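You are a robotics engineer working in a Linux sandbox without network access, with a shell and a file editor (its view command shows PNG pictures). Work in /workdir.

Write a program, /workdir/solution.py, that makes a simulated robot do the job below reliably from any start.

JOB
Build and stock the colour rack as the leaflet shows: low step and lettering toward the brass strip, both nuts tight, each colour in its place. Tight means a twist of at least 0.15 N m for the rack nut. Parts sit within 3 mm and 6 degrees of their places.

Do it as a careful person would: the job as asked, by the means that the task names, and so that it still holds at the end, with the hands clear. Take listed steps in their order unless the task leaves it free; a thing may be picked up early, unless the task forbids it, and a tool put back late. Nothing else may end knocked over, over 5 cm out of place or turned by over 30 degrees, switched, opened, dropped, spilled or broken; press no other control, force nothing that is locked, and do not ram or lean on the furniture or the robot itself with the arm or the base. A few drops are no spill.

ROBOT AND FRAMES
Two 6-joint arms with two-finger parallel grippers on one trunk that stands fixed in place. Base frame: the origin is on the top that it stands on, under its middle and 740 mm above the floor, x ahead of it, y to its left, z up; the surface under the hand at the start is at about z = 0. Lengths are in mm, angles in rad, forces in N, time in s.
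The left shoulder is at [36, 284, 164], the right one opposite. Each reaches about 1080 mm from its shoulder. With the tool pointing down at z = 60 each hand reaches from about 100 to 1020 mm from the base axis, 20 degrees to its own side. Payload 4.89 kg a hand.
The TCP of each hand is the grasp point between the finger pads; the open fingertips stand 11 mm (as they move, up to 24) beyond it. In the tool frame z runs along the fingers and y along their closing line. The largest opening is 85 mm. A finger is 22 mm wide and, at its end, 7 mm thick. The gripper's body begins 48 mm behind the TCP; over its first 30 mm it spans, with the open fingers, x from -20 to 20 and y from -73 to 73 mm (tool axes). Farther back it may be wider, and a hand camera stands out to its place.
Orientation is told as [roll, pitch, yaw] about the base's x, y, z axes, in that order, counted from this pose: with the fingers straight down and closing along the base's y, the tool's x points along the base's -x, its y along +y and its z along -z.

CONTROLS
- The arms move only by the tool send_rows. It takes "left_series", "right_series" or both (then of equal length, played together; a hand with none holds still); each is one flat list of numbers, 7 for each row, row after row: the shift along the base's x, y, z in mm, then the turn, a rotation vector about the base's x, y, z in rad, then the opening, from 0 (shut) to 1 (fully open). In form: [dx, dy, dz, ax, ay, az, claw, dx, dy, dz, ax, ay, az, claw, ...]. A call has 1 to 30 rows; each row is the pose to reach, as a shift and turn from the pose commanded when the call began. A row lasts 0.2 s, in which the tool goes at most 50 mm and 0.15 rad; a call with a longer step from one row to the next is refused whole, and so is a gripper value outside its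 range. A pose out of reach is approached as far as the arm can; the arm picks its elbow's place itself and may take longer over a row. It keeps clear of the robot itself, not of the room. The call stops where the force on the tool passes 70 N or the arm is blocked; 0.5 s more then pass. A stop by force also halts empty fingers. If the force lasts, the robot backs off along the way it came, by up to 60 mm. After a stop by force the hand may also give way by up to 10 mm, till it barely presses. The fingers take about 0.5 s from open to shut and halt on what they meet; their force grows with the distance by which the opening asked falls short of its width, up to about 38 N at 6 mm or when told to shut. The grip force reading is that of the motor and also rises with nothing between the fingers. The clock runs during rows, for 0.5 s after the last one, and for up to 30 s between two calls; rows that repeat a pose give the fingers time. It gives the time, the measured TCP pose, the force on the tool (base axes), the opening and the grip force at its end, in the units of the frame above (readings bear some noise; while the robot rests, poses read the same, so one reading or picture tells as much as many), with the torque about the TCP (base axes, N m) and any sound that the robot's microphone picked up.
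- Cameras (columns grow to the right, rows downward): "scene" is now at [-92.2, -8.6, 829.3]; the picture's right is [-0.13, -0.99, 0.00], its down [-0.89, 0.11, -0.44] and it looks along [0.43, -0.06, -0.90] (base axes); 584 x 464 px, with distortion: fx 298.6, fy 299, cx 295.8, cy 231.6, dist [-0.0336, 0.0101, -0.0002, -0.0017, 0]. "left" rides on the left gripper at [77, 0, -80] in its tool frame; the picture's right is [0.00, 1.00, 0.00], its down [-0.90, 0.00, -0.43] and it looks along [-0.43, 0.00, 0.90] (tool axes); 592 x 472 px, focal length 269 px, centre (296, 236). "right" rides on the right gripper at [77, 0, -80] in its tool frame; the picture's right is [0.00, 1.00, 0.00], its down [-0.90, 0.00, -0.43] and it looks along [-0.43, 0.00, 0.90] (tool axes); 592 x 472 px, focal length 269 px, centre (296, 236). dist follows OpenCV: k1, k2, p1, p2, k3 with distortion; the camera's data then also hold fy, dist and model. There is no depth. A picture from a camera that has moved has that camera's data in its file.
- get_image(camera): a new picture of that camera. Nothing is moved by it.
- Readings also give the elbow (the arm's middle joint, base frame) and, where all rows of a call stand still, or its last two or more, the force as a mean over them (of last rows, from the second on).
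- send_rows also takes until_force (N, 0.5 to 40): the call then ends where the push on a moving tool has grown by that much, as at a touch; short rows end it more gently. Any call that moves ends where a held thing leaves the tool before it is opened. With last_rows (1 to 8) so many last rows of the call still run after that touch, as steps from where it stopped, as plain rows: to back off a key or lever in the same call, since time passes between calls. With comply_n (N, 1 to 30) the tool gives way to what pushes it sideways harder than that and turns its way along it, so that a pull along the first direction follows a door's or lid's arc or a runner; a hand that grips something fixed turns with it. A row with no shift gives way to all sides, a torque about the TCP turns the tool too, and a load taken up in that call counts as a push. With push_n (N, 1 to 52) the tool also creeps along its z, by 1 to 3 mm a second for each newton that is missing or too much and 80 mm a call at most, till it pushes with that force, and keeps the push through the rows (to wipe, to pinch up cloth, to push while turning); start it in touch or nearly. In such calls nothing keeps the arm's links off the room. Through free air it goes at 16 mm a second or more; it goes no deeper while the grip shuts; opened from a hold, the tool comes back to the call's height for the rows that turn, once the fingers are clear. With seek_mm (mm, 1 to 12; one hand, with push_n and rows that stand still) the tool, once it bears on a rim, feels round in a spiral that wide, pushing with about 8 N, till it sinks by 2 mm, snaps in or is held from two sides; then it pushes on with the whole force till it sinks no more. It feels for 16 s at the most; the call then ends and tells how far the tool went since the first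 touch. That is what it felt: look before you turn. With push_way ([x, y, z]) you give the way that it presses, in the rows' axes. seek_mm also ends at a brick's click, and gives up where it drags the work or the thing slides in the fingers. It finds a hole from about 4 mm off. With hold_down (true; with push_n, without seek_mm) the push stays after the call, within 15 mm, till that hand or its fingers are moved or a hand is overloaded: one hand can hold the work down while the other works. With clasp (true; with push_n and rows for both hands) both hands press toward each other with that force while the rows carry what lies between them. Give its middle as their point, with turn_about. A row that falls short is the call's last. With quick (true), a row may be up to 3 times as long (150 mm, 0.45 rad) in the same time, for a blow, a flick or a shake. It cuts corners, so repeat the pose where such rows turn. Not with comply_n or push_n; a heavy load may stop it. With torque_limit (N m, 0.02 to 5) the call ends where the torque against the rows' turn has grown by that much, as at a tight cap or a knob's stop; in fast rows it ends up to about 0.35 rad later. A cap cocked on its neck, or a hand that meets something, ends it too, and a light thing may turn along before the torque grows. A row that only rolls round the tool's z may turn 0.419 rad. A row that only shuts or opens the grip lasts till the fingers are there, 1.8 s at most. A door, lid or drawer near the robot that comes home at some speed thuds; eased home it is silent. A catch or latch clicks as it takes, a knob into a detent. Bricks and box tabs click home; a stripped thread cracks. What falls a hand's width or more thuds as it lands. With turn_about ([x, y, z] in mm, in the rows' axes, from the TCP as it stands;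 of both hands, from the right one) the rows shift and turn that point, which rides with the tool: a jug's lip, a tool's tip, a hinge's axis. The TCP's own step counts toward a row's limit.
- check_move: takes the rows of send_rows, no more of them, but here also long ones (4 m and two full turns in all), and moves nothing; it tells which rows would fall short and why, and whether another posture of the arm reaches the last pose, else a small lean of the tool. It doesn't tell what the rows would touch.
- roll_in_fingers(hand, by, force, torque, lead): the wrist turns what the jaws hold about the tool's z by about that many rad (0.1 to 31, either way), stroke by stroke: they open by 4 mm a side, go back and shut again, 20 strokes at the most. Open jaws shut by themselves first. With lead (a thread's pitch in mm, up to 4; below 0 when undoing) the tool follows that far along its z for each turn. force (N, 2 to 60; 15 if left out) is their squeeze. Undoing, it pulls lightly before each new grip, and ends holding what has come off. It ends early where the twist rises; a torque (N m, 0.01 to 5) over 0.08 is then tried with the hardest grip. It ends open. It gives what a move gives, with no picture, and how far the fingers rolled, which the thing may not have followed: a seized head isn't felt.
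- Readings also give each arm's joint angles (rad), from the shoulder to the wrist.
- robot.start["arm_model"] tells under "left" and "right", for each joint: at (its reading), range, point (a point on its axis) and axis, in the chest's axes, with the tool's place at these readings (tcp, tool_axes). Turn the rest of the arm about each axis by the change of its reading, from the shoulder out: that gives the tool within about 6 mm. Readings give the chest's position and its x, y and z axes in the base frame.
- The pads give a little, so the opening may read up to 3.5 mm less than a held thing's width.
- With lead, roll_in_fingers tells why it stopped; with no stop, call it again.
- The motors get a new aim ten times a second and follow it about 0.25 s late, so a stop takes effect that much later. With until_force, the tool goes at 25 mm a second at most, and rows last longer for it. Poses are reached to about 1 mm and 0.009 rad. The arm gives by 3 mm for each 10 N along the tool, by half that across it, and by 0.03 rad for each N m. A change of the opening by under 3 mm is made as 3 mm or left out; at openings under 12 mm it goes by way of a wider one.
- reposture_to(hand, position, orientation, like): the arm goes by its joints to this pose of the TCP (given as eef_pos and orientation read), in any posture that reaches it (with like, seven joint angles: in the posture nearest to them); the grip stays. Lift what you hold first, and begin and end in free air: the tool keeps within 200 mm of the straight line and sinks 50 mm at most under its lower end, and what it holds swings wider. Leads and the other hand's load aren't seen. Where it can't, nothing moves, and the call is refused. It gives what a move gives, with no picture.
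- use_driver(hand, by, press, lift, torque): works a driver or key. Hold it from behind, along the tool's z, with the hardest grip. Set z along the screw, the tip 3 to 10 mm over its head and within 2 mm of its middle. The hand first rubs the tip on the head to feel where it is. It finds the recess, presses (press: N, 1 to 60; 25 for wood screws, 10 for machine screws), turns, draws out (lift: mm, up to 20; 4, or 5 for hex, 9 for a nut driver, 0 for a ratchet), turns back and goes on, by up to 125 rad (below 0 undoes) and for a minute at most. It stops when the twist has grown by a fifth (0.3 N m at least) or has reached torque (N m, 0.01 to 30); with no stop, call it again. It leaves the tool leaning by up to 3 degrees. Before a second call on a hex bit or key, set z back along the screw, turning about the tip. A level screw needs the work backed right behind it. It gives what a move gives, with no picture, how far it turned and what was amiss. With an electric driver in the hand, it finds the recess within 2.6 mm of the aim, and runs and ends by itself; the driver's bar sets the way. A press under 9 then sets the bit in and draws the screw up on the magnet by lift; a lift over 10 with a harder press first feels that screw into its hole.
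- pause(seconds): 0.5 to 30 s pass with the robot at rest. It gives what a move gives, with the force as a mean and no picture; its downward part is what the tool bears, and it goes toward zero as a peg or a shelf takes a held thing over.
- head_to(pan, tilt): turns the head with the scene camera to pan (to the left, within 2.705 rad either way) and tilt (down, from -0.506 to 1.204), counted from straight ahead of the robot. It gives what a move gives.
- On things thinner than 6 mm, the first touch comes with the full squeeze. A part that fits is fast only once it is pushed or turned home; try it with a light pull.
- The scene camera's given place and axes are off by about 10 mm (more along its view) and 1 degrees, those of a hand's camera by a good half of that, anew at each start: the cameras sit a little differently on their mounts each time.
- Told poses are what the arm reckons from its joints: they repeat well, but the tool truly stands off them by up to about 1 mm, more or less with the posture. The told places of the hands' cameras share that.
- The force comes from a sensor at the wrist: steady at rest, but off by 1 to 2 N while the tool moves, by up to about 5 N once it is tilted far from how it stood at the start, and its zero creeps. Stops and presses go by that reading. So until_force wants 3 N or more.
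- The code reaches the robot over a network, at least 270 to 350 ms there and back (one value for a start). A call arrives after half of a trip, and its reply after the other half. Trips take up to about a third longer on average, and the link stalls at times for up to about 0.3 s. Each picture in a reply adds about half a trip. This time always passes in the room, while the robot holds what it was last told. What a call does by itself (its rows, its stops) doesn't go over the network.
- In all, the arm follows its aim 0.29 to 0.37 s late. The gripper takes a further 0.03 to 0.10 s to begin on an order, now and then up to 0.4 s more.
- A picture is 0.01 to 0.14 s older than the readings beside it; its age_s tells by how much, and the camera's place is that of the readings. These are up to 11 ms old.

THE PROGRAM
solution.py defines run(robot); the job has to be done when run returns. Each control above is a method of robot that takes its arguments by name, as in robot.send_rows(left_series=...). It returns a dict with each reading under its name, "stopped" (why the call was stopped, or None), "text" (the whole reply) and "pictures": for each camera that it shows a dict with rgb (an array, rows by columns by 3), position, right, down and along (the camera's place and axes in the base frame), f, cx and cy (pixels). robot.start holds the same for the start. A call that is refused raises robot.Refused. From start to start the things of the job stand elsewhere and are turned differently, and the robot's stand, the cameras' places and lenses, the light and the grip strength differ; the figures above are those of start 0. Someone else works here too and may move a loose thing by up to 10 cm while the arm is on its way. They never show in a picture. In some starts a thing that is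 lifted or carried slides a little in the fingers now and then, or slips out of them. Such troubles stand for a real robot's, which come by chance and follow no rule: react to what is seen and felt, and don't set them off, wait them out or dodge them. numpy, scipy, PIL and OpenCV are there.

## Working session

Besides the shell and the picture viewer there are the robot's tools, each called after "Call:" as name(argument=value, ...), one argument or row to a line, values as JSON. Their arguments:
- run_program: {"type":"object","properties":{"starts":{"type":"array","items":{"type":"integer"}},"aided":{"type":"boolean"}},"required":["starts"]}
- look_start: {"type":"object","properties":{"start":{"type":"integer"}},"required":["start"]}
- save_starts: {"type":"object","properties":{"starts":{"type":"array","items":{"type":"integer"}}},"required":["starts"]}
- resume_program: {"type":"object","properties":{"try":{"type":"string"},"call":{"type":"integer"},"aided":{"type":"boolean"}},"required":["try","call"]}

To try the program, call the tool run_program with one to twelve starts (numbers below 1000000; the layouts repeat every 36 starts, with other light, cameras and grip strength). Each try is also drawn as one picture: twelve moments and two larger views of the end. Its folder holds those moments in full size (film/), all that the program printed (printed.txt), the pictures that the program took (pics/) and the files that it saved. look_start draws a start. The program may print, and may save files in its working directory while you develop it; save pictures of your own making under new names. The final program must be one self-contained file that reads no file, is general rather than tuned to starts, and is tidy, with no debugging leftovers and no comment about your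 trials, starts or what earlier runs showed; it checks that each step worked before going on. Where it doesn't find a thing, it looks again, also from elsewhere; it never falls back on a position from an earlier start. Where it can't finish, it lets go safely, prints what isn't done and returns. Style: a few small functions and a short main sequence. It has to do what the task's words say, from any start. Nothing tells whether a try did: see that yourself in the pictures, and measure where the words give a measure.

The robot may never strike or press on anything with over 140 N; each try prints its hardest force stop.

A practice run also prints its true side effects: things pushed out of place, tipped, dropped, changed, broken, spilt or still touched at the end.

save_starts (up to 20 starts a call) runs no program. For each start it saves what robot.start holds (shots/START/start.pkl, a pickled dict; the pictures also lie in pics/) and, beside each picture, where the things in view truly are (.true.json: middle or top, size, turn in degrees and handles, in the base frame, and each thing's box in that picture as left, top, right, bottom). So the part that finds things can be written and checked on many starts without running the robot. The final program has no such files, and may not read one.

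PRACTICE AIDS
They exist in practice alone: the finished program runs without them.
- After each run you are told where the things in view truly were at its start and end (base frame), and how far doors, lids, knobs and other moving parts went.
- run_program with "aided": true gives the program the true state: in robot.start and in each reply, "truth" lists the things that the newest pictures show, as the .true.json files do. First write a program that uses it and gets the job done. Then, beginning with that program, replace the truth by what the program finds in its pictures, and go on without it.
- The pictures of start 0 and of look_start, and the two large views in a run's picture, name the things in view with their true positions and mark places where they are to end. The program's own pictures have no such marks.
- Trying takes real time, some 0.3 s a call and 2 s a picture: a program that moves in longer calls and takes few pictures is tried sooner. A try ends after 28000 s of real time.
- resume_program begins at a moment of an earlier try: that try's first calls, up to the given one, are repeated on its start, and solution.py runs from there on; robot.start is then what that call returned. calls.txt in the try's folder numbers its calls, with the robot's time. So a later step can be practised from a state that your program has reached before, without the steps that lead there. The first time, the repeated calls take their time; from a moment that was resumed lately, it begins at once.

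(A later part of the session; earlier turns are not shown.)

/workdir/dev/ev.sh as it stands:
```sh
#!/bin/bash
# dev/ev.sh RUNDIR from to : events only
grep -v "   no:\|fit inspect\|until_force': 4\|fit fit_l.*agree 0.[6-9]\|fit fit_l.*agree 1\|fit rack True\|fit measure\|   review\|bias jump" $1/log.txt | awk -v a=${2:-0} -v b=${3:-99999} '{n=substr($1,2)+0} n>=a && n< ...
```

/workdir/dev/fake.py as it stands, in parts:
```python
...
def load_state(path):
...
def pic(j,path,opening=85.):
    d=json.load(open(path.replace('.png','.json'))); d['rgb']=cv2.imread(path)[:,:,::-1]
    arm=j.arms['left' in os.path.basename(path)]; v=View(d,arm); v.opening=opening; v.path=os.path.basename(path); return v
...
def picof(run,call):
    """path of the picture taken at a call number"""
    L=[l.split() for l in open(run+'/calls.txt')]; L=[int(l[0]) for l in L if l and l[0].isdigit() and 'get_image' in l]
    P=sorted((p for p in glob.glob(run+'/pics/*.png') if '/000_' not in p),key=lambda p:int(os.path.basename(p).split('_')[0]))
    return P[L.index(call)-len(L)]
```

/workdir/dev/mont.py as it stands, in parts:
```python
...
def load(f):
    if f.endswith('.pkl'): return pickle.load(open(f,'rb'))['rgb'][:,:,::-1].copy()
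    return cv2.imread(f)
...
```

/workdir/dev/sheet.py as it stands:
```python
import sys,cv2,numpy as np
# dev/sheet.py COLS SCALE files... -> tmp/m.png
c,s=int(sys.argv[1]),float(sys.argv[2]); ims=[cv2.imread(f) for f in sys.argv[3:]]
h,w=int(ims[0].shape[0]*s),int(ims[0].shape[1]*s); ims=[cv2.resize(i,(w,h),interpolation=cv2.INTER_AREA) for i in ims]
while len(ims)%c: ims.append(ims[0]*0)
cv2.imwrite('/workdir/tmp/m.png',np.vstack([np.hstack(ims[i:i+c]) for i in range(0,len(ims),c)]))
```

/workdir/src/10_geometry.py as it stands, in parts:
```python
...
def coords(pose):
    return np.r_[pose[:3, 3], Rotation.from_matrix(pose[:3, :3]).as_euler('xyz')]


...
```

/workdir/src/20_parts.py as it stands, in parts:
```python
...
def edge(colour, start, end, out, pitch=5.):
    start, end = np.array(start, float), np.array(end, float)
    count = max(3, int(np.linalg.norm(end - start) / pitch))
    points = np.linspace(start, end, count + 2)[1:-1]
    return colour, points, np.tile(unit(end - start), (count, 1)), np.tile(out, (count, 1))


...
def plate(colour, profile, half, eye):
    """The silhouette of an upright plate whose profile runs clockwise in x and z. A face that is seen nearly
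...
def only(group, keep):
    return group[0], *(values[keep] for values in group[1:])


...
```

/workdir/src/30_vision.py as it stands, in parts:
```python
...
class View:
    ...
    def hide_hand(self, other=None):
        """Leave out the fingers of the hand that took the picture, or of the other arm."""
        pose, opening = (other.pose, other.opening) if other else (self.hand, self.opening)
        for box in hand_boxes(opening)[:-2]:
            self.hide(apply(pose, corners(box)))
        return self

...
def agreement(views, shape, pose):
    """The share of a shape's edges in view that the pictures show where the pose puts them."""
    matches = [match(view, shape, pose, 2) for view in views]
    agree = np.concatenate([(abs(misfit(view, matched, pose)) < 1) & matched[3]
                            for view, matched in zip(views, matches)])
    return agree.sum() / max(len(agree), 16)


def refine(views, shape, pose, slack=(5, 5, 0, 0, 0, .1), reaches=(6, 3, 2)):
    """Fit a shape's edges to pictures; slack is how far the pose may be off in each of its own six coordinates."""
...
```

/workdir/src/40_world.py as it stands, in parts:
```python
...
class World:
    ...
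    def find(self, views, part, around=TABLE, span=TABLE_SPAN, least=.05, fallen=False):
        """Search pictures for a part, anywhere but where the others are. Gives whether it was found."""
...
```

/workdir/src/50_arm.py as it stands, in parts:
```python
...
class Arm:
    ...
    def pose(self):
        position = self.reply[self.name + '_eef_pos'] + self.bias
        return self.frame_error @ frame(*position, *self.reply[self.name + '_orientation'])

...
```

View /workdir/tmp/m.png

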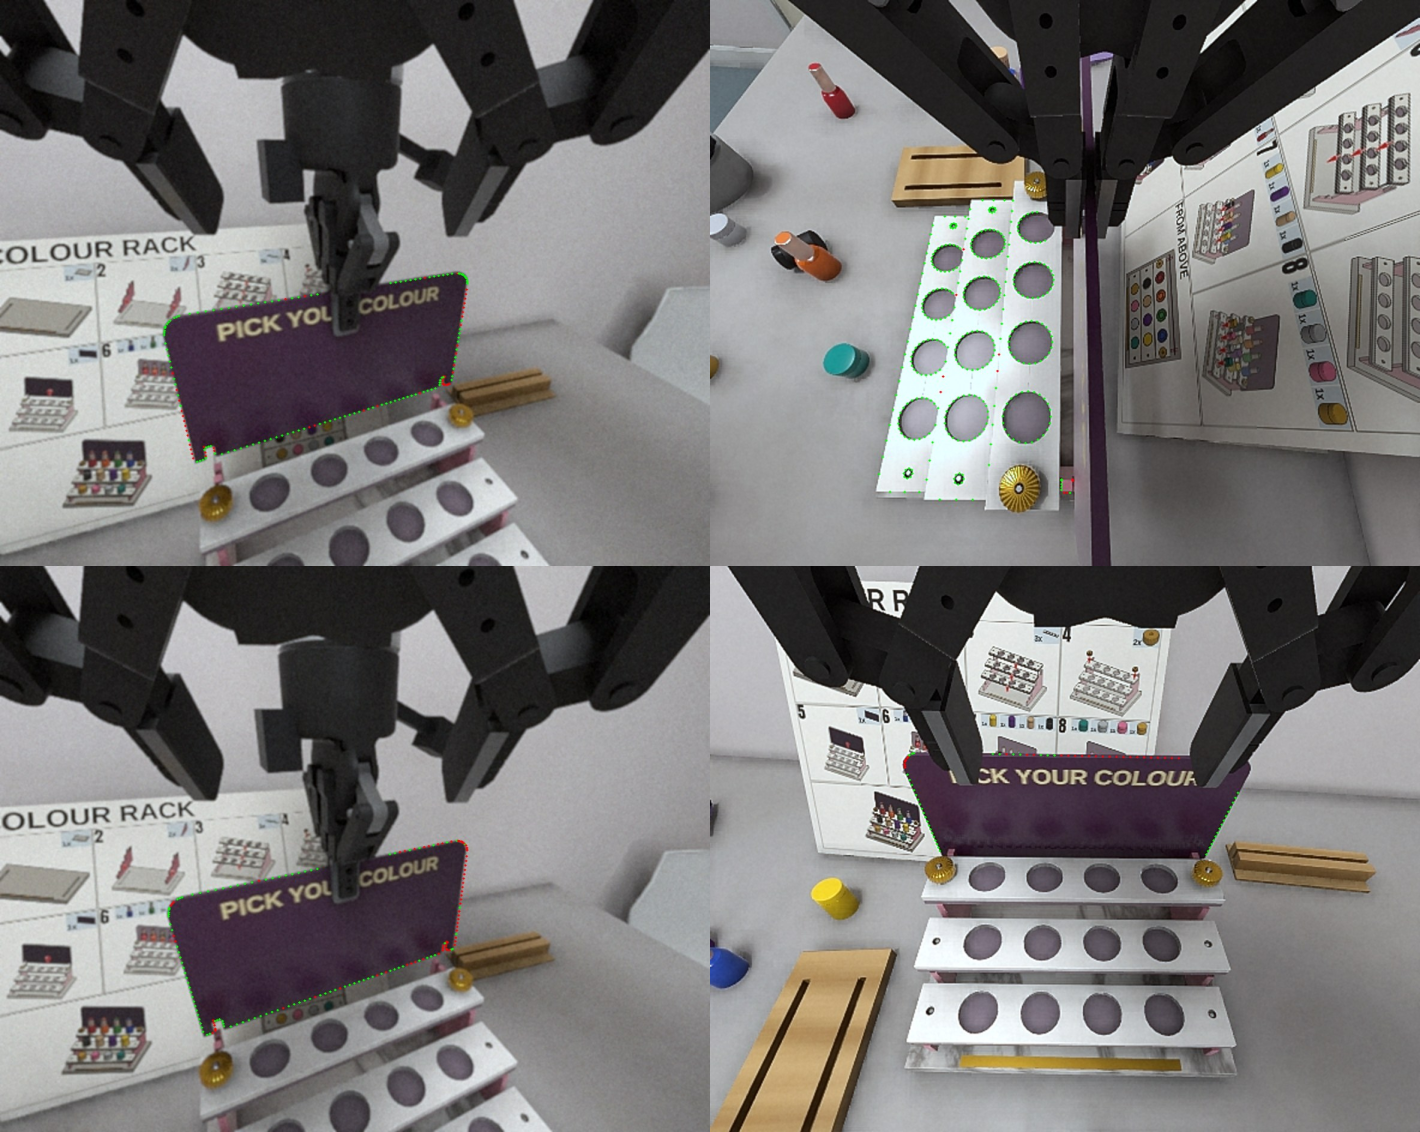

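```bash
cd /workdir && python3 - <<'E'
import pickle,glob,numpy as np,re
from scipy.spatial.transform import Rotation as R
for d in sorted(glob.glob('runs/03[28]_start*'))+sorted(glob.glob('runs/025_start*')):
    try: s5,s7,s8=[pickle.load(open(f'{d}/state0{k}.pkl','rb')) for k in (5,7,8)]
    except Exception as e: continue
    def rel(st,i,pt=(0,0,0)):
        P=st['poses']; return (np.linalg.inv(P[5][2])@P[i][2]@np.r_[pt,1])[:3]
    # in top shelf frame: x along
    def sp(st,pt): return np.linalg.norm(rel(st,1,pt)-rel(st,2,pt))-228
    nuts=np.linalg.norm(rel(s7,6)-rel(s7,7))-228
    log=open(d+'/log.txt').read(); seg=log[log.find('==== part 7'):log.find('==== part 8')]
    print(d, 'before: stud %.2f fork %.2f'%(sp(s5,(37.5,0,100)),sp(s5,(70,0,90))), 'nuts %.2f'%nuts, 'after: fork %.2f'%sp(s8,(70,0,90)), 'rubs',seg.count('RUB'), re.findall(r'CATCH \[.*?(\d+\.\d*) *\]',seg)[:3])
E
```

```text
runs/032_start2 before: stud -0.34 fork -0.13 nuts 0.11 after: fork 0.02 rubs 0 []
runs/032_start7 before: stud 0.30 fork 0.57 nuts 0.33 after: fork 0.61 rubs 2 ['12.35']
runs/038_start10 before: stud 0.62 fork 0.99 nuts -0.87 after: fork -0.13 rubs 69 ['11.78', '12.25', '30.35']
runs/038_start11 before: stud 0.10 fork 0.37 nuts -0.09 after: fork -0.32 rubs 0 []
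runs/038_start12 before: stud 0.62 fork 0.87 nuts -0.05 after: fork 0.90 rubs 4 ['12.79']
runs/038_start13 before: stud 0.32 fork 0.56 nuts 0.42 after: fork 0.19 rubs 5 ['12.61']
runs/038_start15 before: stud -0.10 fork 0.04 nuts 1.16 after: fork 0.82 rubs 0 []
runs/038_start16 before: stud 0.59 fork 0.75 nuts 0.32 after: fork 0.32 rubs 0 []
runs/038_start17 before: stud 0.28 fork 0.60 nuts -0.21 after: fork -0.25 rubs 6 ['19.21']
runs/038_start19 before: stud 0.15 fork 0.17 nuts 0.09 after: fork 0.53 rubs 0 []
runs/038_start8 before: stud 0.68 fork 0.88 nuts 0.24 after: fork 1.34 rubs 11 ['29.02', '10.85']
runs/038_start9 before: stud 0.99 fork 1.22 nuts -0.41 after: fork 0.74 rubs 0 []
runs/025_start0 before: stud 0.08 fork 0.29 nuts -0.44 after: fork 0.12 rubs 0 []
runs/025_start2 before: stud 0.17 fork 0.15 nuts -0.42 after: fork 0.08 rubs 0 []
runs/025_start4 before: stud -0.27 fork 0.13 nuts 0.63 after: fork 0.73 rubs 0 []
runs/025_start7 before: stud 0.15 fork 0.31 nuts 0.16 after: fork -0.13 rubs 0 []
```

```bash
cd /workdir && cat dev/fake.py; ls runs/038_start10/f029* runs/038_start10/f03[12]*; python3 dev/sheet.py 2 0.6 runs/038_start10/f0296_inspect_nut.jpg runs/038_start10/f0320_inspect_nut.jpg runs/038_start15/f03*_inspect_nut.jpg
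```

```text
exec(open('/workdir/dev/off.py').read())
class FakeRobot:
    class Refused(Exception): pass
    def __init__(s): s.start=pickle.load(open('/workdir/shots/3/start.pkl','rb'))
    def check_move(s,**k): return {'text':'every row is in reach'}
def load_state(path):
    st=pickle.load(open(path,'rb')); j=Job(FakeRobot()); w=j.world; w.backdrop=st['fixed'][st['fixed'][:,0]>100]
    kinds={k.name:(k,s) for r,s in zip(ROWS,w.shelves) for k in r.values()}
    w.stock=[Part(kinds[n][0],pl,[kinds[n][1]]) for n,pl,_,_ in st['poses'][9:]]
    for p,(n,pl,pose,inst) in zip([w.plinth]+w.parts,st['poses']): p.pose,p.installed=pose,inst
    for a,d in zip(j.arms,st['arms']): a.__dict__.update(d)
    for p,h in zip(w.parts,st.get('homes',[])): p.home=h
    w.spots=st.get('spots',[level(p.home) for p in w.parts if p.installed and not p.kind.stand and p.home is not None])
    return j
import json
def pic(j,path,opening=85.):
    d=json.load(open(path.replace('.png','.json'))); d['rgb']=cv2.imread(path)[:,:,::-1]
    arm=j.arms['left' in os.path.basename(path)]; v=View(d,arm); v.opening=opening; v.path=os.path.basename(path); return v
def survey_views(j,run):
    n=pickle.load(open(run+'/state00.pkl','rb'))['n']
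    k=sum('get_image' in l and int(l.split()[0])<=n for l in open(run+'/calls.txt'))
    P=sorted((p for p in glob.glob(run+'/pics/*.png') if '/000_' not in p),key=lambda p:int(os.path.basename(p).split('_')[0]))[:k]
    return [pic(j,p).hide_hand() for p in P]
def picof(run,call):
    """path of the picture taken at a call number"""
    L=[l.split() for l in open(run+'/calls.txt')]; L=[int(l[0]) for l in L if l and l[0].isdigit() and 'get_image' in l]
    P=sorted((p for p in glob.glob(run+'/pics/*.png') if '/000_' not in p),key=lambda p:int(os.path.basename(p).split('_')[0]))
    return P[L.index(call)-len(L)]
runs/038_start10/f0296_inspect_nut.jpg
runs/038_start10/f0296_rack.jpg
runs/038_start10/f0311_fit_held_nut.jpg
runs/038_start10/f0311_rack.jpg
runs/038_start10/f0320_inspect_nut.jpg
runs/038_start10/f0320_rack.jpg
runs/038_start10/f0324_fit_level_board.jpg
runs/038_start10/f0326_fit_level_board.jpg
```

View /workdir/tmp/m.png

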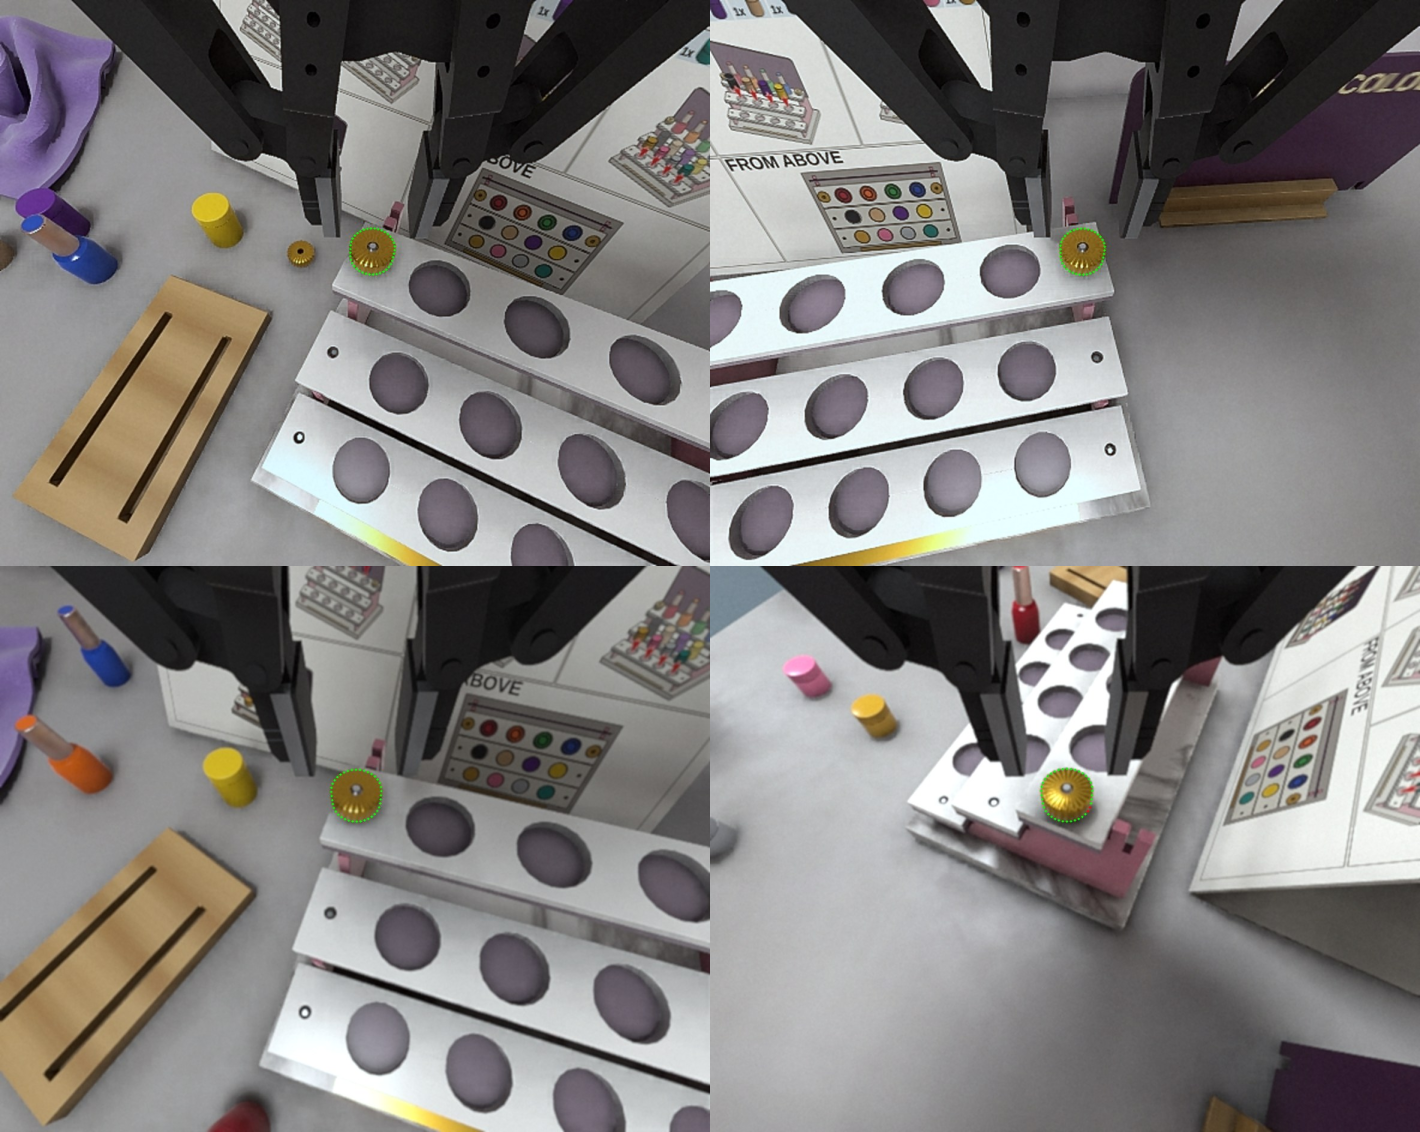

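```bash
cd /workdir && cat dev/off.py | head -20; cat > tmp/t5.py <<'E'
exec(open('/workdir/dev/fake.py').read())
import re
def forkshape(eye):
    g=[]
    for xs in ((61,68),(73.2,80)):
        g+=[edge('rose',(xs[0],y,103),(xs[1],y,103),(0,np.sign(y),0),1.) for y in (-3,3) if (eye[1]-y)*y<0 or abs(eye[1])<8]
    return g
for d in sorted(glob.glob('runs/03[28]_start*'))+sorted(glob.glob('runs/025_start*')):
    if not os.path.exists(d+'/state08.pkl'): continue
    log=open(d+'/log.txt').read(); calls=[int(m) for m in re.findall(r'\[(\d+) \d+s\]\s+fit inspect nut',log)]
    seg=log[log.find('==== part 7'):log.find('==== part 8')]
    out=[]; ims=[]
    for k,c in enumerate(calls[-2:]):
        j=load_state(f'{d}/state0{6+k}.pkl'); w=j.world; v=pic(j,picof(d,c),34.).hide_hand()
        sh=w.shelves[2]; w.fit([v],[sh],(2,2,1,.01,.01,.02),reaches=(3,2,2))
        nut=w.nuts[k]; base=sh.pose@inv(sh.place)
        nut.pose=base@nut.place; w.fit([v],[nut],(2,2,0,0,0,0),reaches=(3,2,2)); n=coords(inv(base@nut.place)@nut.pose)[:2]
        s=base@w.sides[k].place
        def shp(eye): return [only(g,(g[1][:,0]>62)&(g[1][:,2]>92)&(abs(g[3][:,1])>.5)) for g in plate('rose',SIDE_PROFILE,3,eye) if ((g[1][:,0]>62)&(g[1][:,2]>92)&(abs(g[3][:,1])>.5)).any()]
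        f=refine([v],shp,s,(0,3,0,0,0,0),(3,2,2)); out.append((n,coords(inv(s)@f)[1],agreement([v],shp,f)))
    print(d,'nuts',out[0][0].round(2),out[1][0].round(2),'sp %.2f'%(out[0][0][1]-out[1][0][1]),'fork %.2f %.2f sp %.2f'%(out[0][1],out[1][1],out[0][1]-out[1][1]),'ag %.1f %.1f'%(out[0][2],out[1][2]),'rubs',seg.count('RUB'))
E
python3 tmp/t5.py
```

```text
import sys,glob,pickle,time,os
sys.path.insert(0,'/workdir/dev')
for _f in sorted(glob.glob('/workdir/src/*.py')): exec(compile(open(_f).read(),_f,'exec'))
from mont import mont
np.set_printoptions(precision=3,suppress=True,linewidth=160)
class FakeArm:
    def __init__(s,name='left'): s.name=name; s.opening=85; s.frame_error=np.eye(4); s.mount_error=np.eye(4); s.load=None
def LV(path,arm): return View(pickle.load(open(path,'rb')),arm)
def draw(view,items=(),scale=2,reach=2,crop=None):
    im=np.clip(view.rgb*140,0,255).astype(np.uint8)[:,:,::-1].copy()
    im[view.hidden>0]=im[view.hidden>0]//2+np.uint8([60,0,0])
    im=cv2.resize(im,None,fx=scale,fy=scale,interpolation=cv2.INTER_CUBIC); allp=[]
    for shape,pose in items:
        m=match(view,shape,pose,reach); px=view.project(apply(pose,m[0])); e=misfit(view,m,pose); allp.append(px)
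        for p,ok,er in zip(px,m[3],e):
            cv2.circle(im,tuple(np.round(((p+.5)*scale-.5)*16).astype(int)),20,(0,255,0) if ok and abs(er)<1 else (0,0,255),-1,cv2.LINE_AA,4)
    if crop is not None and allp and len(np.vstack(allp)):
        a=np.vstack(allp); lo=np.maximum(a.min(0)-crop,0)*scale; hi=(a.max(0)+crop)*scale
        im=im[int(lo[1]):int(hi[1]),int(lo[0]):int(hi[0])]
    return im[::-1,::-1].copy()
runs/032_start2 nuts [-0.23 -0.62] [-0.75 -0.64] sp 0.02 fork -1.15 -0.64 sp -0.51 ag 0.4 0.2 rubs 0
runs/032_start7 nuts [ 0.77 -0.16] [-0.55  0.36] sp -0.52 fork -0.78 -0.12 sp -0.66 ag 0.4 0.5 rubs 2
runs/038_start10 nuts [ 0.3  -0.67] [-0.68  0.85] sp -1.52 fork -1.19 0.69 sp -1.88 ag 0.5 0.5 rubs 69
runs/038_start11 nuts [-0.29 -0.48] [-0.53  0.64] sp -1.12 fork -0.62 0.22 sp -0.84 ag 0.2 0.5 rubs 0
runs/038_start12 nuts [-0.87  0.61] [-0.78  0.65] sp -0.04 fork 0.21 0.69 sp -0.48 ag 0.5 0.2 rubs 4
runs/038_start13 nuts [0.7 0.8] [-0.73  0.86] sp -0.06 fork 0.04 0.21 sp -0.17 ag 0.2 0.2 rubs 5
runs/038_start15 nuts [-0.63  0.97] [-0.61  0.08] sp 0.89 fork 0.47 0.13 sp 0.33 ag 0.5 0.6 rubs 0
runs/038_start16 nuts [ 0.42 -0.02] [-0.45  0.5 ] sp -0.52 fork -0.64 0.26 sp -0.90 ag 0.4 0.4 rubs 0
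runs/038_start17 nuts [-0.52 -0.57] [0.43 0.25] sp -0.82 fork -0.42 -0.05 sp -0.36 ag 0.4 0.1 rubs 6
runs/038_start19 nuts [-0.   -0.74] [-0.57 -0.89] sp 0.15 fork 0.00 -1.38 sp 1.38 ag 0.0 1.0 rubs 0
runs/038_start8 nuts [-0.64  0.01] [-0.91  0.14] sp -0.13 fork -0.28 -0.07 sp -0.20 ag 0.2 0.5 rubs 11
runs/038_start9 nuts [ 0.62 -0.5 ] [-0.67 -0.31] sp -0.19 fork -0.94 -0.87 sp -0.08 ag 0.5 0.1 rubs 0
runs/025_start0 nuts [ 0.69 -0.61] [-0.63 -0.2 ] sp -0.41 fork -1.23 -0.65 sp -0.58 ag 0.4 0.2 rubs 0
runs/025_start2 nuts [ 0.46 -0.8 ] [-0.42  0.25] sp -1.06 fork -1.05 0.00 sp -1.05 ag 0.4 0.0 rubs 0
runs/025_start4 nuts [ 0.55 -0.45] [-0.14 -0.64] sp 0.20 fork -0.79 -1.06 sp 0.27 ag 0.4 0.5 rubs 0
runs/025_start7 nuts [ 0.64 -0.43] [-0.48  0.7 ] sp -1.13 fork -0.96 0.49 sp -1.45 ag 0.5 0.5 rubs 0
```

```bash
cd /workdir
W=190 dev/ev.sh runs/038_start10 875 1045 | grep -v RUB | head -60; W=190 dev/ev.sh runs/038_start10 885 910 | grep RUB | head -12
```

```text
[875 2176s] seated [-0.52 -0.28 0. 0. 0. 0. ]
[875 2176s] ==== part 13 beige jar
[878 2192s] plan left hand [344.19 251.23 41.94 0. 0. 0. ] w 30 goal [ 408.45 -151. 113.24 0. 0. 0.09]
[885 2201s] picked, opening 29.6 F [0.1, 0.4, 0.8]
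[890 2212s] fit fit_held beige jar left agree 0.50 [-0.49 0.01 -0.2 ] [-0. 0. 0.]
[890 2212s] HELD 0.59 [-4.41 0. 3.25 -0. -0.06 0. ]
[893 2218s] CATCH [ 0.06 -0.51 4.46] F [0.1, 0.3, 1.4] M [-0.04, -0.01, 0.01]
[901 2234s] lower: False calls 10 [ 0.66 -0.02 4.56] F [-0.2, 1.3, 4.1]
[908 2243s] fit fit_held beige jar left agree 0.79 [-0.04 -0.03 -0.16] [-0. 0. 0.]
[910 2248s] CATCH [-0.25 -0.28 3.79] F [0.7, -0.2, 1.9] M [0.01, -0.01, 0.0]
[918 2264s] lower: False calls 10 [0.45 0.32 3.89] F [-2.4, 2.7, 6.6]
[925 2273s] fit fit_held beige jar left agree 0.74 [ 0.12 -0.02 0.13] [-0. 0. -0.]
[927 2277s] CATCH [-0.04 -0.18 3.91] F [0.7, 0.5, 2.4] M [-0.08, -0.03, 0.02]
[935 2293s] lower: False calls 10 [-0.04 -0.08 4.01] F [0.0, 1.8, 5.0]
[936 2295s] !! insert it does not go in
[941 2306s] CATCH [ 0.36 -0.04 4.48] F [0.6, 0.8, 1.8] M [-0.09, -0.01, 0.02]
[941 2306s] lower: True calls 2 [ 0.36 -0.04 4.48] F [0.6, 0.8, 1.8]
[952 2325s] find beige jar True (array([346.67, 250.85, 21. ]), 'tilt 0.00')
[972 2366s] LOOKED beige jar [346.5 250.86 21. ] tilt 0 truth (969, [346.0, 251.0, 21.0], 99.0, 0)
[976 2385s] plan left hand [346.5 250.86 41.94 -0. -0. -0.57] w 30 goal [ 409.18 -151.18 113.5 0. 0. 0.08]
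[983 2394s] picked, opening 30.0 F [-0.4, 0.5, 1.2]
[988 2404s] fit fit_held beige jar left agree 0.65 [-0.79 0.02 -0. ] [-0. 0. 0.]
[990 2408s] lower: True calls 2 [ 0.07 0.12 -0.14] F [-0.4, 0.4, 1.7]
[994 2414s] seated [ 0.9 -0.42 0. 0. 0. 0. ]
[994 2414s] ==== part 14 purple jar
[997 2427s] plan left hand [397.04 216.38 41.94 0. 0. 0. ] w 30 goal [ 413.58 -200.79 113.48 0. 0. 0.08]
[998 2427s] fit fit_level purple jar left agree 0.00 [0. 0. 0.] [0. 0. 0.]
[998 2427s] !! pick it is not where it was seen
[1010 2447s] find purple jar True (array([480.34, 183.63, 21. ]), 'tilt 3.14')
[1022 2479s] LOOKED purple jar [479.93 183.81 21. ] tilt 0 truth (1019, [480.0, 184.0, 21.0], -75.0, 0)
[1027 2506s] plan right hand [479.93 183.81 41.94 -0. -0. 0.01] w 30 goal [ 413.58 -200.79 113.48 0. 0. 0.08]
[1034 2515s] picked, opening 29.6 F [0.3, -0.2, -0.2]
[1039 2526s] fit fit_held purple jar right agree 1.00 [-0.24 -0. 0.09] [-0. 0. -0.]
[1041 2530s] lower: True calls 2 [ 0.78 -0.09 -0.25] F [0.5, -0.6, 0.0]
[1045 2536s] seated [ 0.78 -0.45 0. 0. 0. -0. ]
[1045 2536s] ==== part 15 yellow jar
[894 2220s] RUB [0.06 0.79 4.46] F [1.2, 1.4, 5.3] M [0.01, -0.15, 0.02]
[895 2222s] RUB [ 0.46 -1.02 4.46] F [-0.9, -0.8, 3.6] M [-0.08, -0.01, 0.0]
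[896 2224s] RUB [-0.24 1.59 4.36] F [2.3, -0.7, 3.8] M [-0.06, -0.07, -0.01]
[897 2226s] RUB [-1.74 -1.61 4.46] F [-0.3, 2.3, 5.7] M [0.0, 0.0, 0.0]
[898 2228s] RUB [-2.84 0.39 4.36] F [1.4, -0.9, 4.5] M [-0.09, -0.03, -0.01]
[899 2230s] RUB [0.86 1.08 4.36] F [-2.2, 1.7, 5.8] M [-0.03, 0.0, 0.02]
[900 2232s] RUB [-0.94 -0.41 4.56] F [1.1, 0.5, 2.9] M [-0.13, -0.08, 0.01]
[901 2234s] RUB [ 0.66 -0.02 4.56] F [-0.2, 1.3, 4.1] M [-0.03, -0.06, 0.02]
```

```bash
cd /workdir && ls runs/038_start10/f08[89]* runs/038_start10/f0908*; python3 - <<'E'
import cv2,numpy as np
fs=['runs/038_start10/f0884_fit_level_jar.jpg','runs/038_start10/f0890_fit_held_jar.jpg','runs/038_start10/f0908_fit_held_jar.jpg','runs/038_start10/f0988_fit_held_jar.jpg']
ims=[cv2.imread(f) for f in fs]; ims=[cv2.resize(i[200:520,430:760],None,fx=1.2,fy=1.2) for i in ims if i is not None]
cv2.imwrite('tmp/m.png',np.hstack(ims))
E
```

```text
runs/038_start10/f0881_fit_level_jar.jpg
runs/038_start10/f0884_fit_level_jar.jpg
runs/038_start10/f0890_fit_held_jar.jpg
runs/038_start10/f0890_measure_shelf.jpg
runs/038_start10/f0890_rack.jpg
runs/038_start10/f0908_fit_held_jar.jpg
runs/038_start10/f0908_measure_shelf.jpg
runs/038_start10/f0908_rack.jpg
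```

View /workdir/tmp/m.png

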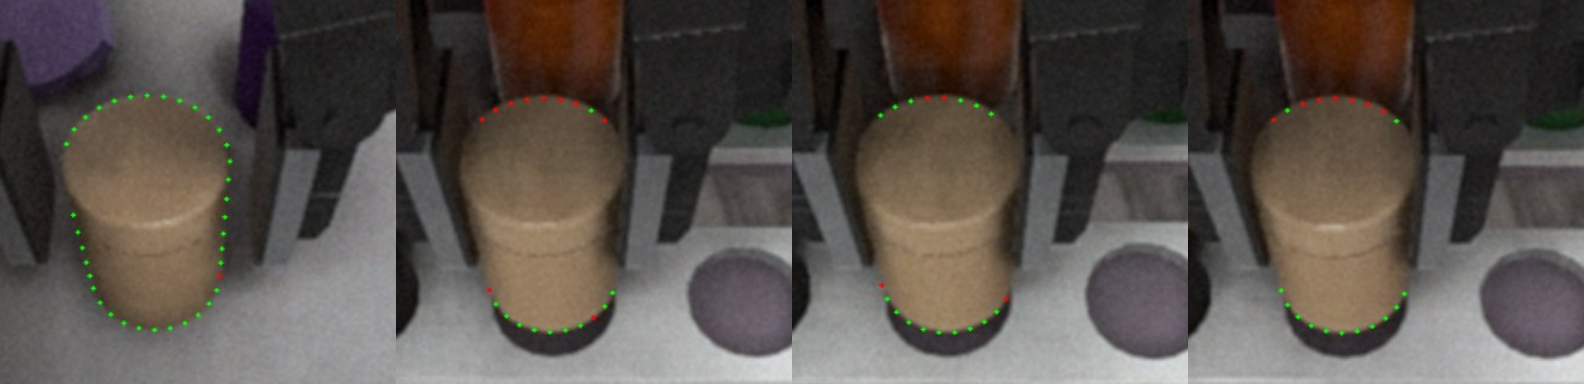

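```bash
cd /workdir && cat runs/038_start15/printed.txt | cut -c1-150; W=200 dev/ev.sh runs/038_start15 60 140 | head -30;  W=200 dev/ev.sh runs/038_start15 445 1240 | head -70
```

```text
The side: the fingers closed to 0 mm.
The shelf: it is not where it was seen.
The black jar: the left hand did not arrive: stopped in row 4 (left hand): the held thing left the tool; the commanded pose is now the measured one.
The teal pot: it is not where it was seen.
The rack is built and stocked.
[72 133s] survey plinth(410,-116) side(354,158) side(248,136) shelf(345,-476) shelf(436,-387) shelf(353,-313) nut(294,237) nut(219,176) back(620,-392) red(282,12) orange(464,251) green(138,43) blue(58
[72 133s] ==== part 0 side
[75 157s] plan left hand [269.23 129.69 80.7 0. 0. -0.3 ] w 6 goal [433.47 -1.54 81.97 0. 0. 0.03]
[76 157s] fit fit_level side left agree 0.52 [-6.3 1.37 0. ] [ 0. 0. -2.]
[78 159s] fit fit_level side left agree 0.49 [ 1.17 -0.18 0. ] [ 0. 0. -7.]
[81 167s] !! pick the fingers closed to 0 mm
[97 209s] find side True (array([340.03, 108.44, 61.5 ]), 'tilt 0.00')
[101 229s] LOOKED side [340.03 108.44 61.5 ] tilt 0 truth (97, [339.0, 109.0, 62.0], -107.0, 0)
[105 242s] plan left hand [361.03 101.88 80.7 0. 0. -0.3 ] w 6 goal [433.47 -1.54 81.97 0. 0. 0.03]
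[111 251s] picked, opening 6.0 F [-0.2, 0.4, 0.5]
[123 281s] fit fit_held side right agree 0.92 [ 0.26 -0. -0.11] [0. 6. 0.]
[127 288s] lower: True calls 2 [-0.24 -0.36 -0.16] F [0.3, 0.4, 0.5]
[133 298s] seated [-0.48 -0.08 -0. 0. 0. -0.05]
[133 298s] ==== part 1 side
[136 304s] plan left hand [375.84 151.51 80.7 0. 0. -0.3 ] w 6 goal [ 440.27 -229.45 81.61 0. 0. 0.03]
[448 1439s] seated [ 1.54 -0.75 0. 0. 0. -0. ]
[448 1439s] ==== part 12 black jar
[451 1456s] plan left hand [260.37 -53.27 41.94 0. 0. 0. ] w 30 goal [402.79 -41.59 112.62 0. 0. 0.03]
[458 1466s] picked, opening 30.0 F [-0.2, 0.4, 0.6]
[462 1472s] send_rows {} z 132.7 F [-0.4, 0.6, 0.6] open 20.8 row 4 the held thing left the tool {} 
[462 1472s] !! travel the left hand did not arrive: row 4 the held thing left the tool
[474 1492s] find black jar True (array([260.69, -86. , 15. ]), 'tilt 1.57')
[486 1528s] LOOKED black jar [260.43 -85.51 15. ] tilt 90 truth (483, [260.0, -86.0, 15.0], -179.0, 90)
[554 1634s] plan left hand [260.58 -93.51 32.94 0. -0. -1.55] w 30 goal [473. 252.39 32.94 -0. 0. -0. ]
[561 1644s] picked, opening 29.2 F [-0.8, 0.0, 0.6]
[567 1658s] lower: True calls 2 [-0.03 0.06 0.31] F [0.2, 0.0, 1.5]
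[578 1677s] find black jar True (array([465.11, 252.5 , 15. ]), 'tilt 1.57')
[590 1708s] LOOKED black jar [464.91 252.64 15. ] tilt 90 truth (587, [465.0, 253.0, 15.0], -90.0, 90)
[594 1750s] plan left hand [472.91 252.7 32.94 0. -0. 0.01] w 30 goal [268.65 -85.5 32.94 -0. 0. 0.02]
[601 1759s] picked, opening 29.5 F [-0.2, -0.1, 1.1]
[607 1772s] lower: True calls 2 [ 0.36 -0.13 -0.59] F [0.0, 0.1, 2.0]
[618 1792s] find black jar True (array([261.16, -85.7 , 15. ]), 'tilt 1.57')
[630 1828s] LOOKED black jar [260.77 -85.92 15. ] tilt 90 truth (627, [260.0, -86.0, 15.0], -89.0, 90)
[634 1870s] plan right hand [268.77 -85.88 32.94 0. 0. 0.01] w 30 goal [268.65 -85.5 32.94 -0. 0. 0.02]
[641 1879s] picked, opening 29.2 F [-1.4, -0.3, 1.4]
[647 1889s] lower: True calls 2 [0.64 0.04 0.06] F [-1.3, -0.6, 1.0]
[662 1928s] find black jar True (array([261.97, -85.85, 15. ]), 'tilt 1.57')
[674 1963s] LOOKED black jar [261.49 -86.03 15. ] tilt 90 truth (671, [261.0, -86.0, 15.0], -89.0, 90)
[678 2008s] plan left hand [269.49 -85.91 32.94 0. -0. -3.13] w 30 goal [252.65 -85.87 32.94 0. 0. 0.02]
[685 2018s] picked, opening 29.2 F [0.0, 0.1, 0.7]
[691 2033s] lower: True calls 2 [ 0.31 -0.47 0.19] F [-0.1, 0.0, 1.9]
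[702 2053s] find black jar True (array([262.21, -85.74, 15. ]), 'tilt 1.57')
[714 2087s] LOOKED black jar [262.67 -85.78 15. ] tilt 90 truth (711, [262.0, -86.0, 15.0], 92.0, 90)
[738 2172s] plan right hand [254.67 -86.01 32.94 0. 0. 0.03] w 30 goal [252.65 -85.87 32.94 0. 0. 0.02]
[745 2181s] picked, opening 29.2 F [-1.5, 0.3, 1.2]
[751 2191s] lower: True calls 2 [ 0. -0.15 0.55] F [-0.5, 0.6, 1.1]
[766 2230s] find black jar True (array([259.78, -86.54, 15. ]), 'tilt 1.57')
[778 2265s] LOOKED black jar [260.13 -86.44 15. ] tilt 90 truth (775, [260.0, -86.0, 15.0], 91.0, 90)
[802 2367s] plan left hand [252.14 -86.66 32.94 0. 0. -3.11] w 30 goal [592.94 316.64 32.94 -0. 0. -0. ]
[809 2376s] picked, opening 29.5 F [-0.5, -0.3, 0.7]
[815 2392s] lower: True calls 2 [0.36 0.75 0.2 ] F [-0.2, 0.2, 1.3]
[826 2411s] find black jar True (array([585.89, 317.63, 15. ]), 'tilt 1.57')
[838 2444s] LOOKED black jar [585.77 317.45 15. ] tilt 90 truth (835, [586.0, 318.0, 15.0], -90.0, 90)
[842 2487s] plan left hand [593.77 317.36 32.94 -0. -0. -0.01] w 30 goal [592.94 316.64 32.94 -0. 0. -0. ]
[849 2496s] picked, opening 29.5 F [-0.6, -0.2, 0.9]
[855 2506s] lower: True calls 2 [-0.06 -0.3 0.33] F [0.1, -0.4, 1.1]
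[857 2510s] ==== part 13 beige jar
[860 2525s] plan left hand [196.58 8.97 41.94 0. 0. 0.79] w 30 goal [404.14 -91.57 112.62 0. 0. 0.03]
[867 2534s] picked, opening 29.5 F [-0.2, 0.2, 0.2]
[872 2542s] fit fit_held beige jar left agree 0.68 [-0.27 -0.02 0.14] [0. 0. 0.]
[874 2547s] lower: True calls 2 [0.43 0.49 0.71] F [-0.5, -0.4, 1.5]
[878 2553s] seated [0.6 0.16 0. 0. 0. 0. ]
[878 2553s] ==== part 14 purple jar
[881 2566s] plan left hand [165.36 122.91 41.94 0. 0. 0. ] w 30 goal [ 405.46 -141.45 112.61 0. 0. 0.03]
[888 2576s] picked, opening 30.0 F [-0.5, -0.1, 0.6]
[893 2584s] fit fit_held purple jar left agree 1.00 [-0.68 -0.02 0.08] [0. 0. 0.]
[895 2589s] lower: True calls 2 [-0.05 -0.52 -0.23] F [0.0, 0.4, 0.7]
[899 2595s] seated [-0.57 -0.49 0. 0. 0. 0. ]
[899 2595s] ==== part 15 yellow jar
[902 2610s] plan left hand [492.26 122.46 41.94 0. 0. 0. ] w 30 goal [ 406.66 -191.57 112.68 0. 0. 0.03]
[909 2619s] picked, opening 30.0 F [-0.4, 0.3, 0.8]
[914 2629s] fit fit_held yellow jar left agree 1.00 [-0.35 -0.01 -0.27] [-0. 0. 0.]
[916 2634s] lower: True calls 2 [ 0.08 -0.67 0.45] F [-0.1, 0.0, 0.8]
[920 2640s] seated [ 0.23 -0.44 0. 0. 0. -0. ]
[920 2640s] ==== part 16 gold pot
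[923 2653s] plan left hand [ 222.57 -170.09 32.94 0. 0. 0. ] w 30 goal [355.87 -42.46 75.83 0. 0. 0.03]
[930 2662s] picked, opening 29.5 F [-1.0, -0.1, 0.5]
[935 2669s] fit fit_held gold pot left agree 1.00 [-0.66 -0. 0.08] [ 0. 0. -0.]
[937 2674s] lower: True calls 2 [-0.14 -0.14 -0. ] F [0.2, 0.1, 0.9]
[941 2679s] seated [-0.07 0.16 0. 0. 0. 0. ]
[941 2679s] ==== part 17 pink pot
[944 2692s] plan left hand [ 123.77 -157.64 32.94 0. 0. 0. ] w 30 goal [356.74 -92.63 75.83 0. 0. 0.03]
[951 2702s] picked, opening 30.0 F [0.4, 0.1, 0.6]
[956 2709s] fit fit_held pink pot left agree 1.00 [-0.39 -0.02 0.24] [-0. 0. -0.]
[958 2714s] lower: True calls 2 [ 0.32 -0.21 0.56] F [-0.3, 0.1, 1.2]
```

```bash
cd /workdir && W=200 dev/ev.sh runs/038_start15 1040 1240 | grep -v "fit \|lower\|picked" | head -30; grep "   no:" runs/038_start15/log.txt | awk '{n=substr($1,2)+0} n>486 && n<554' | cut -d' ' -f3- | cut -c1-130 | sed 's/[0-9.]\+/N/g' | sort | uniq -c | sort -rn | head; cat tmp/t4.py | head -30; cat dev/mkstate.py
```

```text
[1046 2913s] ==== part 12 black jar
[1053 2966s] plan left hand [592.86 323.26 31.91 -0.39 0. 0. ] w 30 goal [499.29 120.9 32.94 -0. 0. -0. ]
[1077 3007s] find black jar True (array([491.79, 123.15, 15. ]), 'tilt 1.57')
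[1089 3040s] LOOKED black jar [491.46 122.81 15. ] tilt 90 truth (1086, [491.0, 123.0, 15.0], -90.0, 90)
[1093 3084s] plan left hand [499.46 122.86 32.94 -0. -0. 0.01] w 30 goal [499.29 120.9 32.94 -0. 0. -0. ]
[1117 3122s] find black jar True (array([491.21, 118.61, 15. ]), 'tilt 1.57')
[1129 3156s] LOOKED black jar [490.8 118.69 15. ] tilt 90 truth (1126, [491.0, 119.0, 15.0], -91.0, 90)
[1133 3199s] plan left hand [498.9 125.43 31.57 -0.39 -0. -0.02] w 30 goal [205.04 8.65 32.94 -0. 0. -0. ]
[1161 3257s] find black jar True (array([197.8 , 9.32, 15. ]), 'tilt 1.57')
[1173 3293s] LOOKED black jar [197.69 9.51 15. ] tilt 90 truth (1170, [197.0, 10.0, 15.0], -90.0, 90)
[1177 3336s] plan right hand [205.69 9.52 32.94 0. -0. 0. ] w 30 goal [ 444.51 -386.3 32.94 -0. 0. 0.09]
[1201 3379s] find black jar True (array([ 436.16, -388.76, 15. ]), 'tilt 1.57')
[1213 3408s] LOOKED black jar [ 436.17 -388.22 15. ] tilt 90 truth (1210, [436.0, -388.0, 15.0], -85.0, 90)
[1217 3423s] plan right hand [ 456.34 -386.5 29.28 0. -0.65 -3.06] w 30 goal [389.17 -36.48 112.61 0. 0.92 2.77]
[1230 3457s] HELD 0.69 [ 5.2 -0. -10.88 -0. -0.16 0. ]
[1237 3470s] seated [-0.87 0.66 0. 0. 0. 0. ]
     12    no: right hand would fall short: row N, N, N, N, N (row N: the arm would meet the robot's body; short by N m
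     12    no: left hand would fall short: row N, N, N (row N: the arm would meet the other arm; short by N mm and N
     12    no: left hand would fall short: row N, N, N (row N: joint N at its end (N is at the shoulder); short by N m
     12    no: left hand would fall short: row N, N (row N: joint N at its end (N is at the shoulder); short by N mm an
     12    no: left hand would fall short: row N (row N: the arm would meet the other arm; short by N mm and N rad; an
exec(open('dev/fake.py').read())
j=load_state('runs/032_start1/state02.pkl'); w=j.world
V=[pic(j,picof('runs/032_start1',c)).hide_hand() for c in (165,168,171)]
p=w.shelves[0]; q=min(w.shelves,key=lambda s:np.hypot(*(s.pose[:2,3]-(367,-367)))); p.swap(q); w.spots=[level(p.pose)]; p.pose=frame(330,-280,240)
old={o:o.middle for o in w.known}
t=time.time(); w.review(V,p); print('review',time.time()-t,[(o.kind.name,(o.middle-old[o]).round(1)) for o in w.known if o.knocked])
t=time.time(); print(w.find(V,p,frame(330,-280,20),(190,190),.12,True),coords(p.pose),time.time()-t)
for goals in w.destinations(p):
    t=time.time(); O=sorted(j.options(p,goals),key=lambda o:o[0]); print(len(goals),len(O),'%.1fs'%(time.time()-t))
    for c,arm,loose,hold,start,goal in O[:5]: print('  %.2f'%c,arm.name,coords(start@hold.pose),coords(goal@hold.pose),coords(goal)[:3])
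c,arm,loose,hold,start,goal=O[0]
arm.load=p; arm.aim=goal@hold.pose; p.pose=goal
for goals in w.destinations(p):
    t=time.time(); O=sorted(j.options(p,goals),key=lambda o:o[0]); print(len(goals),len(O),'%.1fs'%(time.time()-t))
    for c,arm,loose,hold,start,goal in O[:5]: print('  %.2f'%c,arm.name,coords(start@hold.pose),coords(goal@hold.pose),coords(hold.pose))
# dev/mkstate.py STATE CALL PARTINDEX x y z OUT [take-from x y]: state in which that part has just fallen near x y
exec(open('/workdir/dev/off.py').read())
st=pickle.load(open(sys.argv[1],'rb')); st['n']=int(sys.argv[2]); i=int(sys.argv[3]); P=[list(p) for p in st['poses']]
if len(sys.argv)>8:
    k=min((k for k in range(len(P)) if P[k][0]==P[i+1][0] and not P[k][3]),key=lambda k:np.hypot(*(P[k][2][:2,3]-np.array(sys.argv[8:10],float))))
    P[i+1][2],P[k][2]=P[k][2],P[i+1][2]; H=st['homes']; H[i],H[k-1]=H[k-1],H[i]
st['spots']=st.get('spots',[level(h) for h,p in zip(st['homes'][2:],P[3:]) if p[3] and p[0]!='back board'])+[level(P[i+1][2])]*(P[i+1][0] not in('side','back board'))
P[i+1][2]=frame(*map(float,sys.argv[4:7])); st['poses']=P; st['knocked']=[i]
for a in st['arms']: a.pop('aim')
pickle.dump(st,open(sys.argv[7],'wb'))
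```

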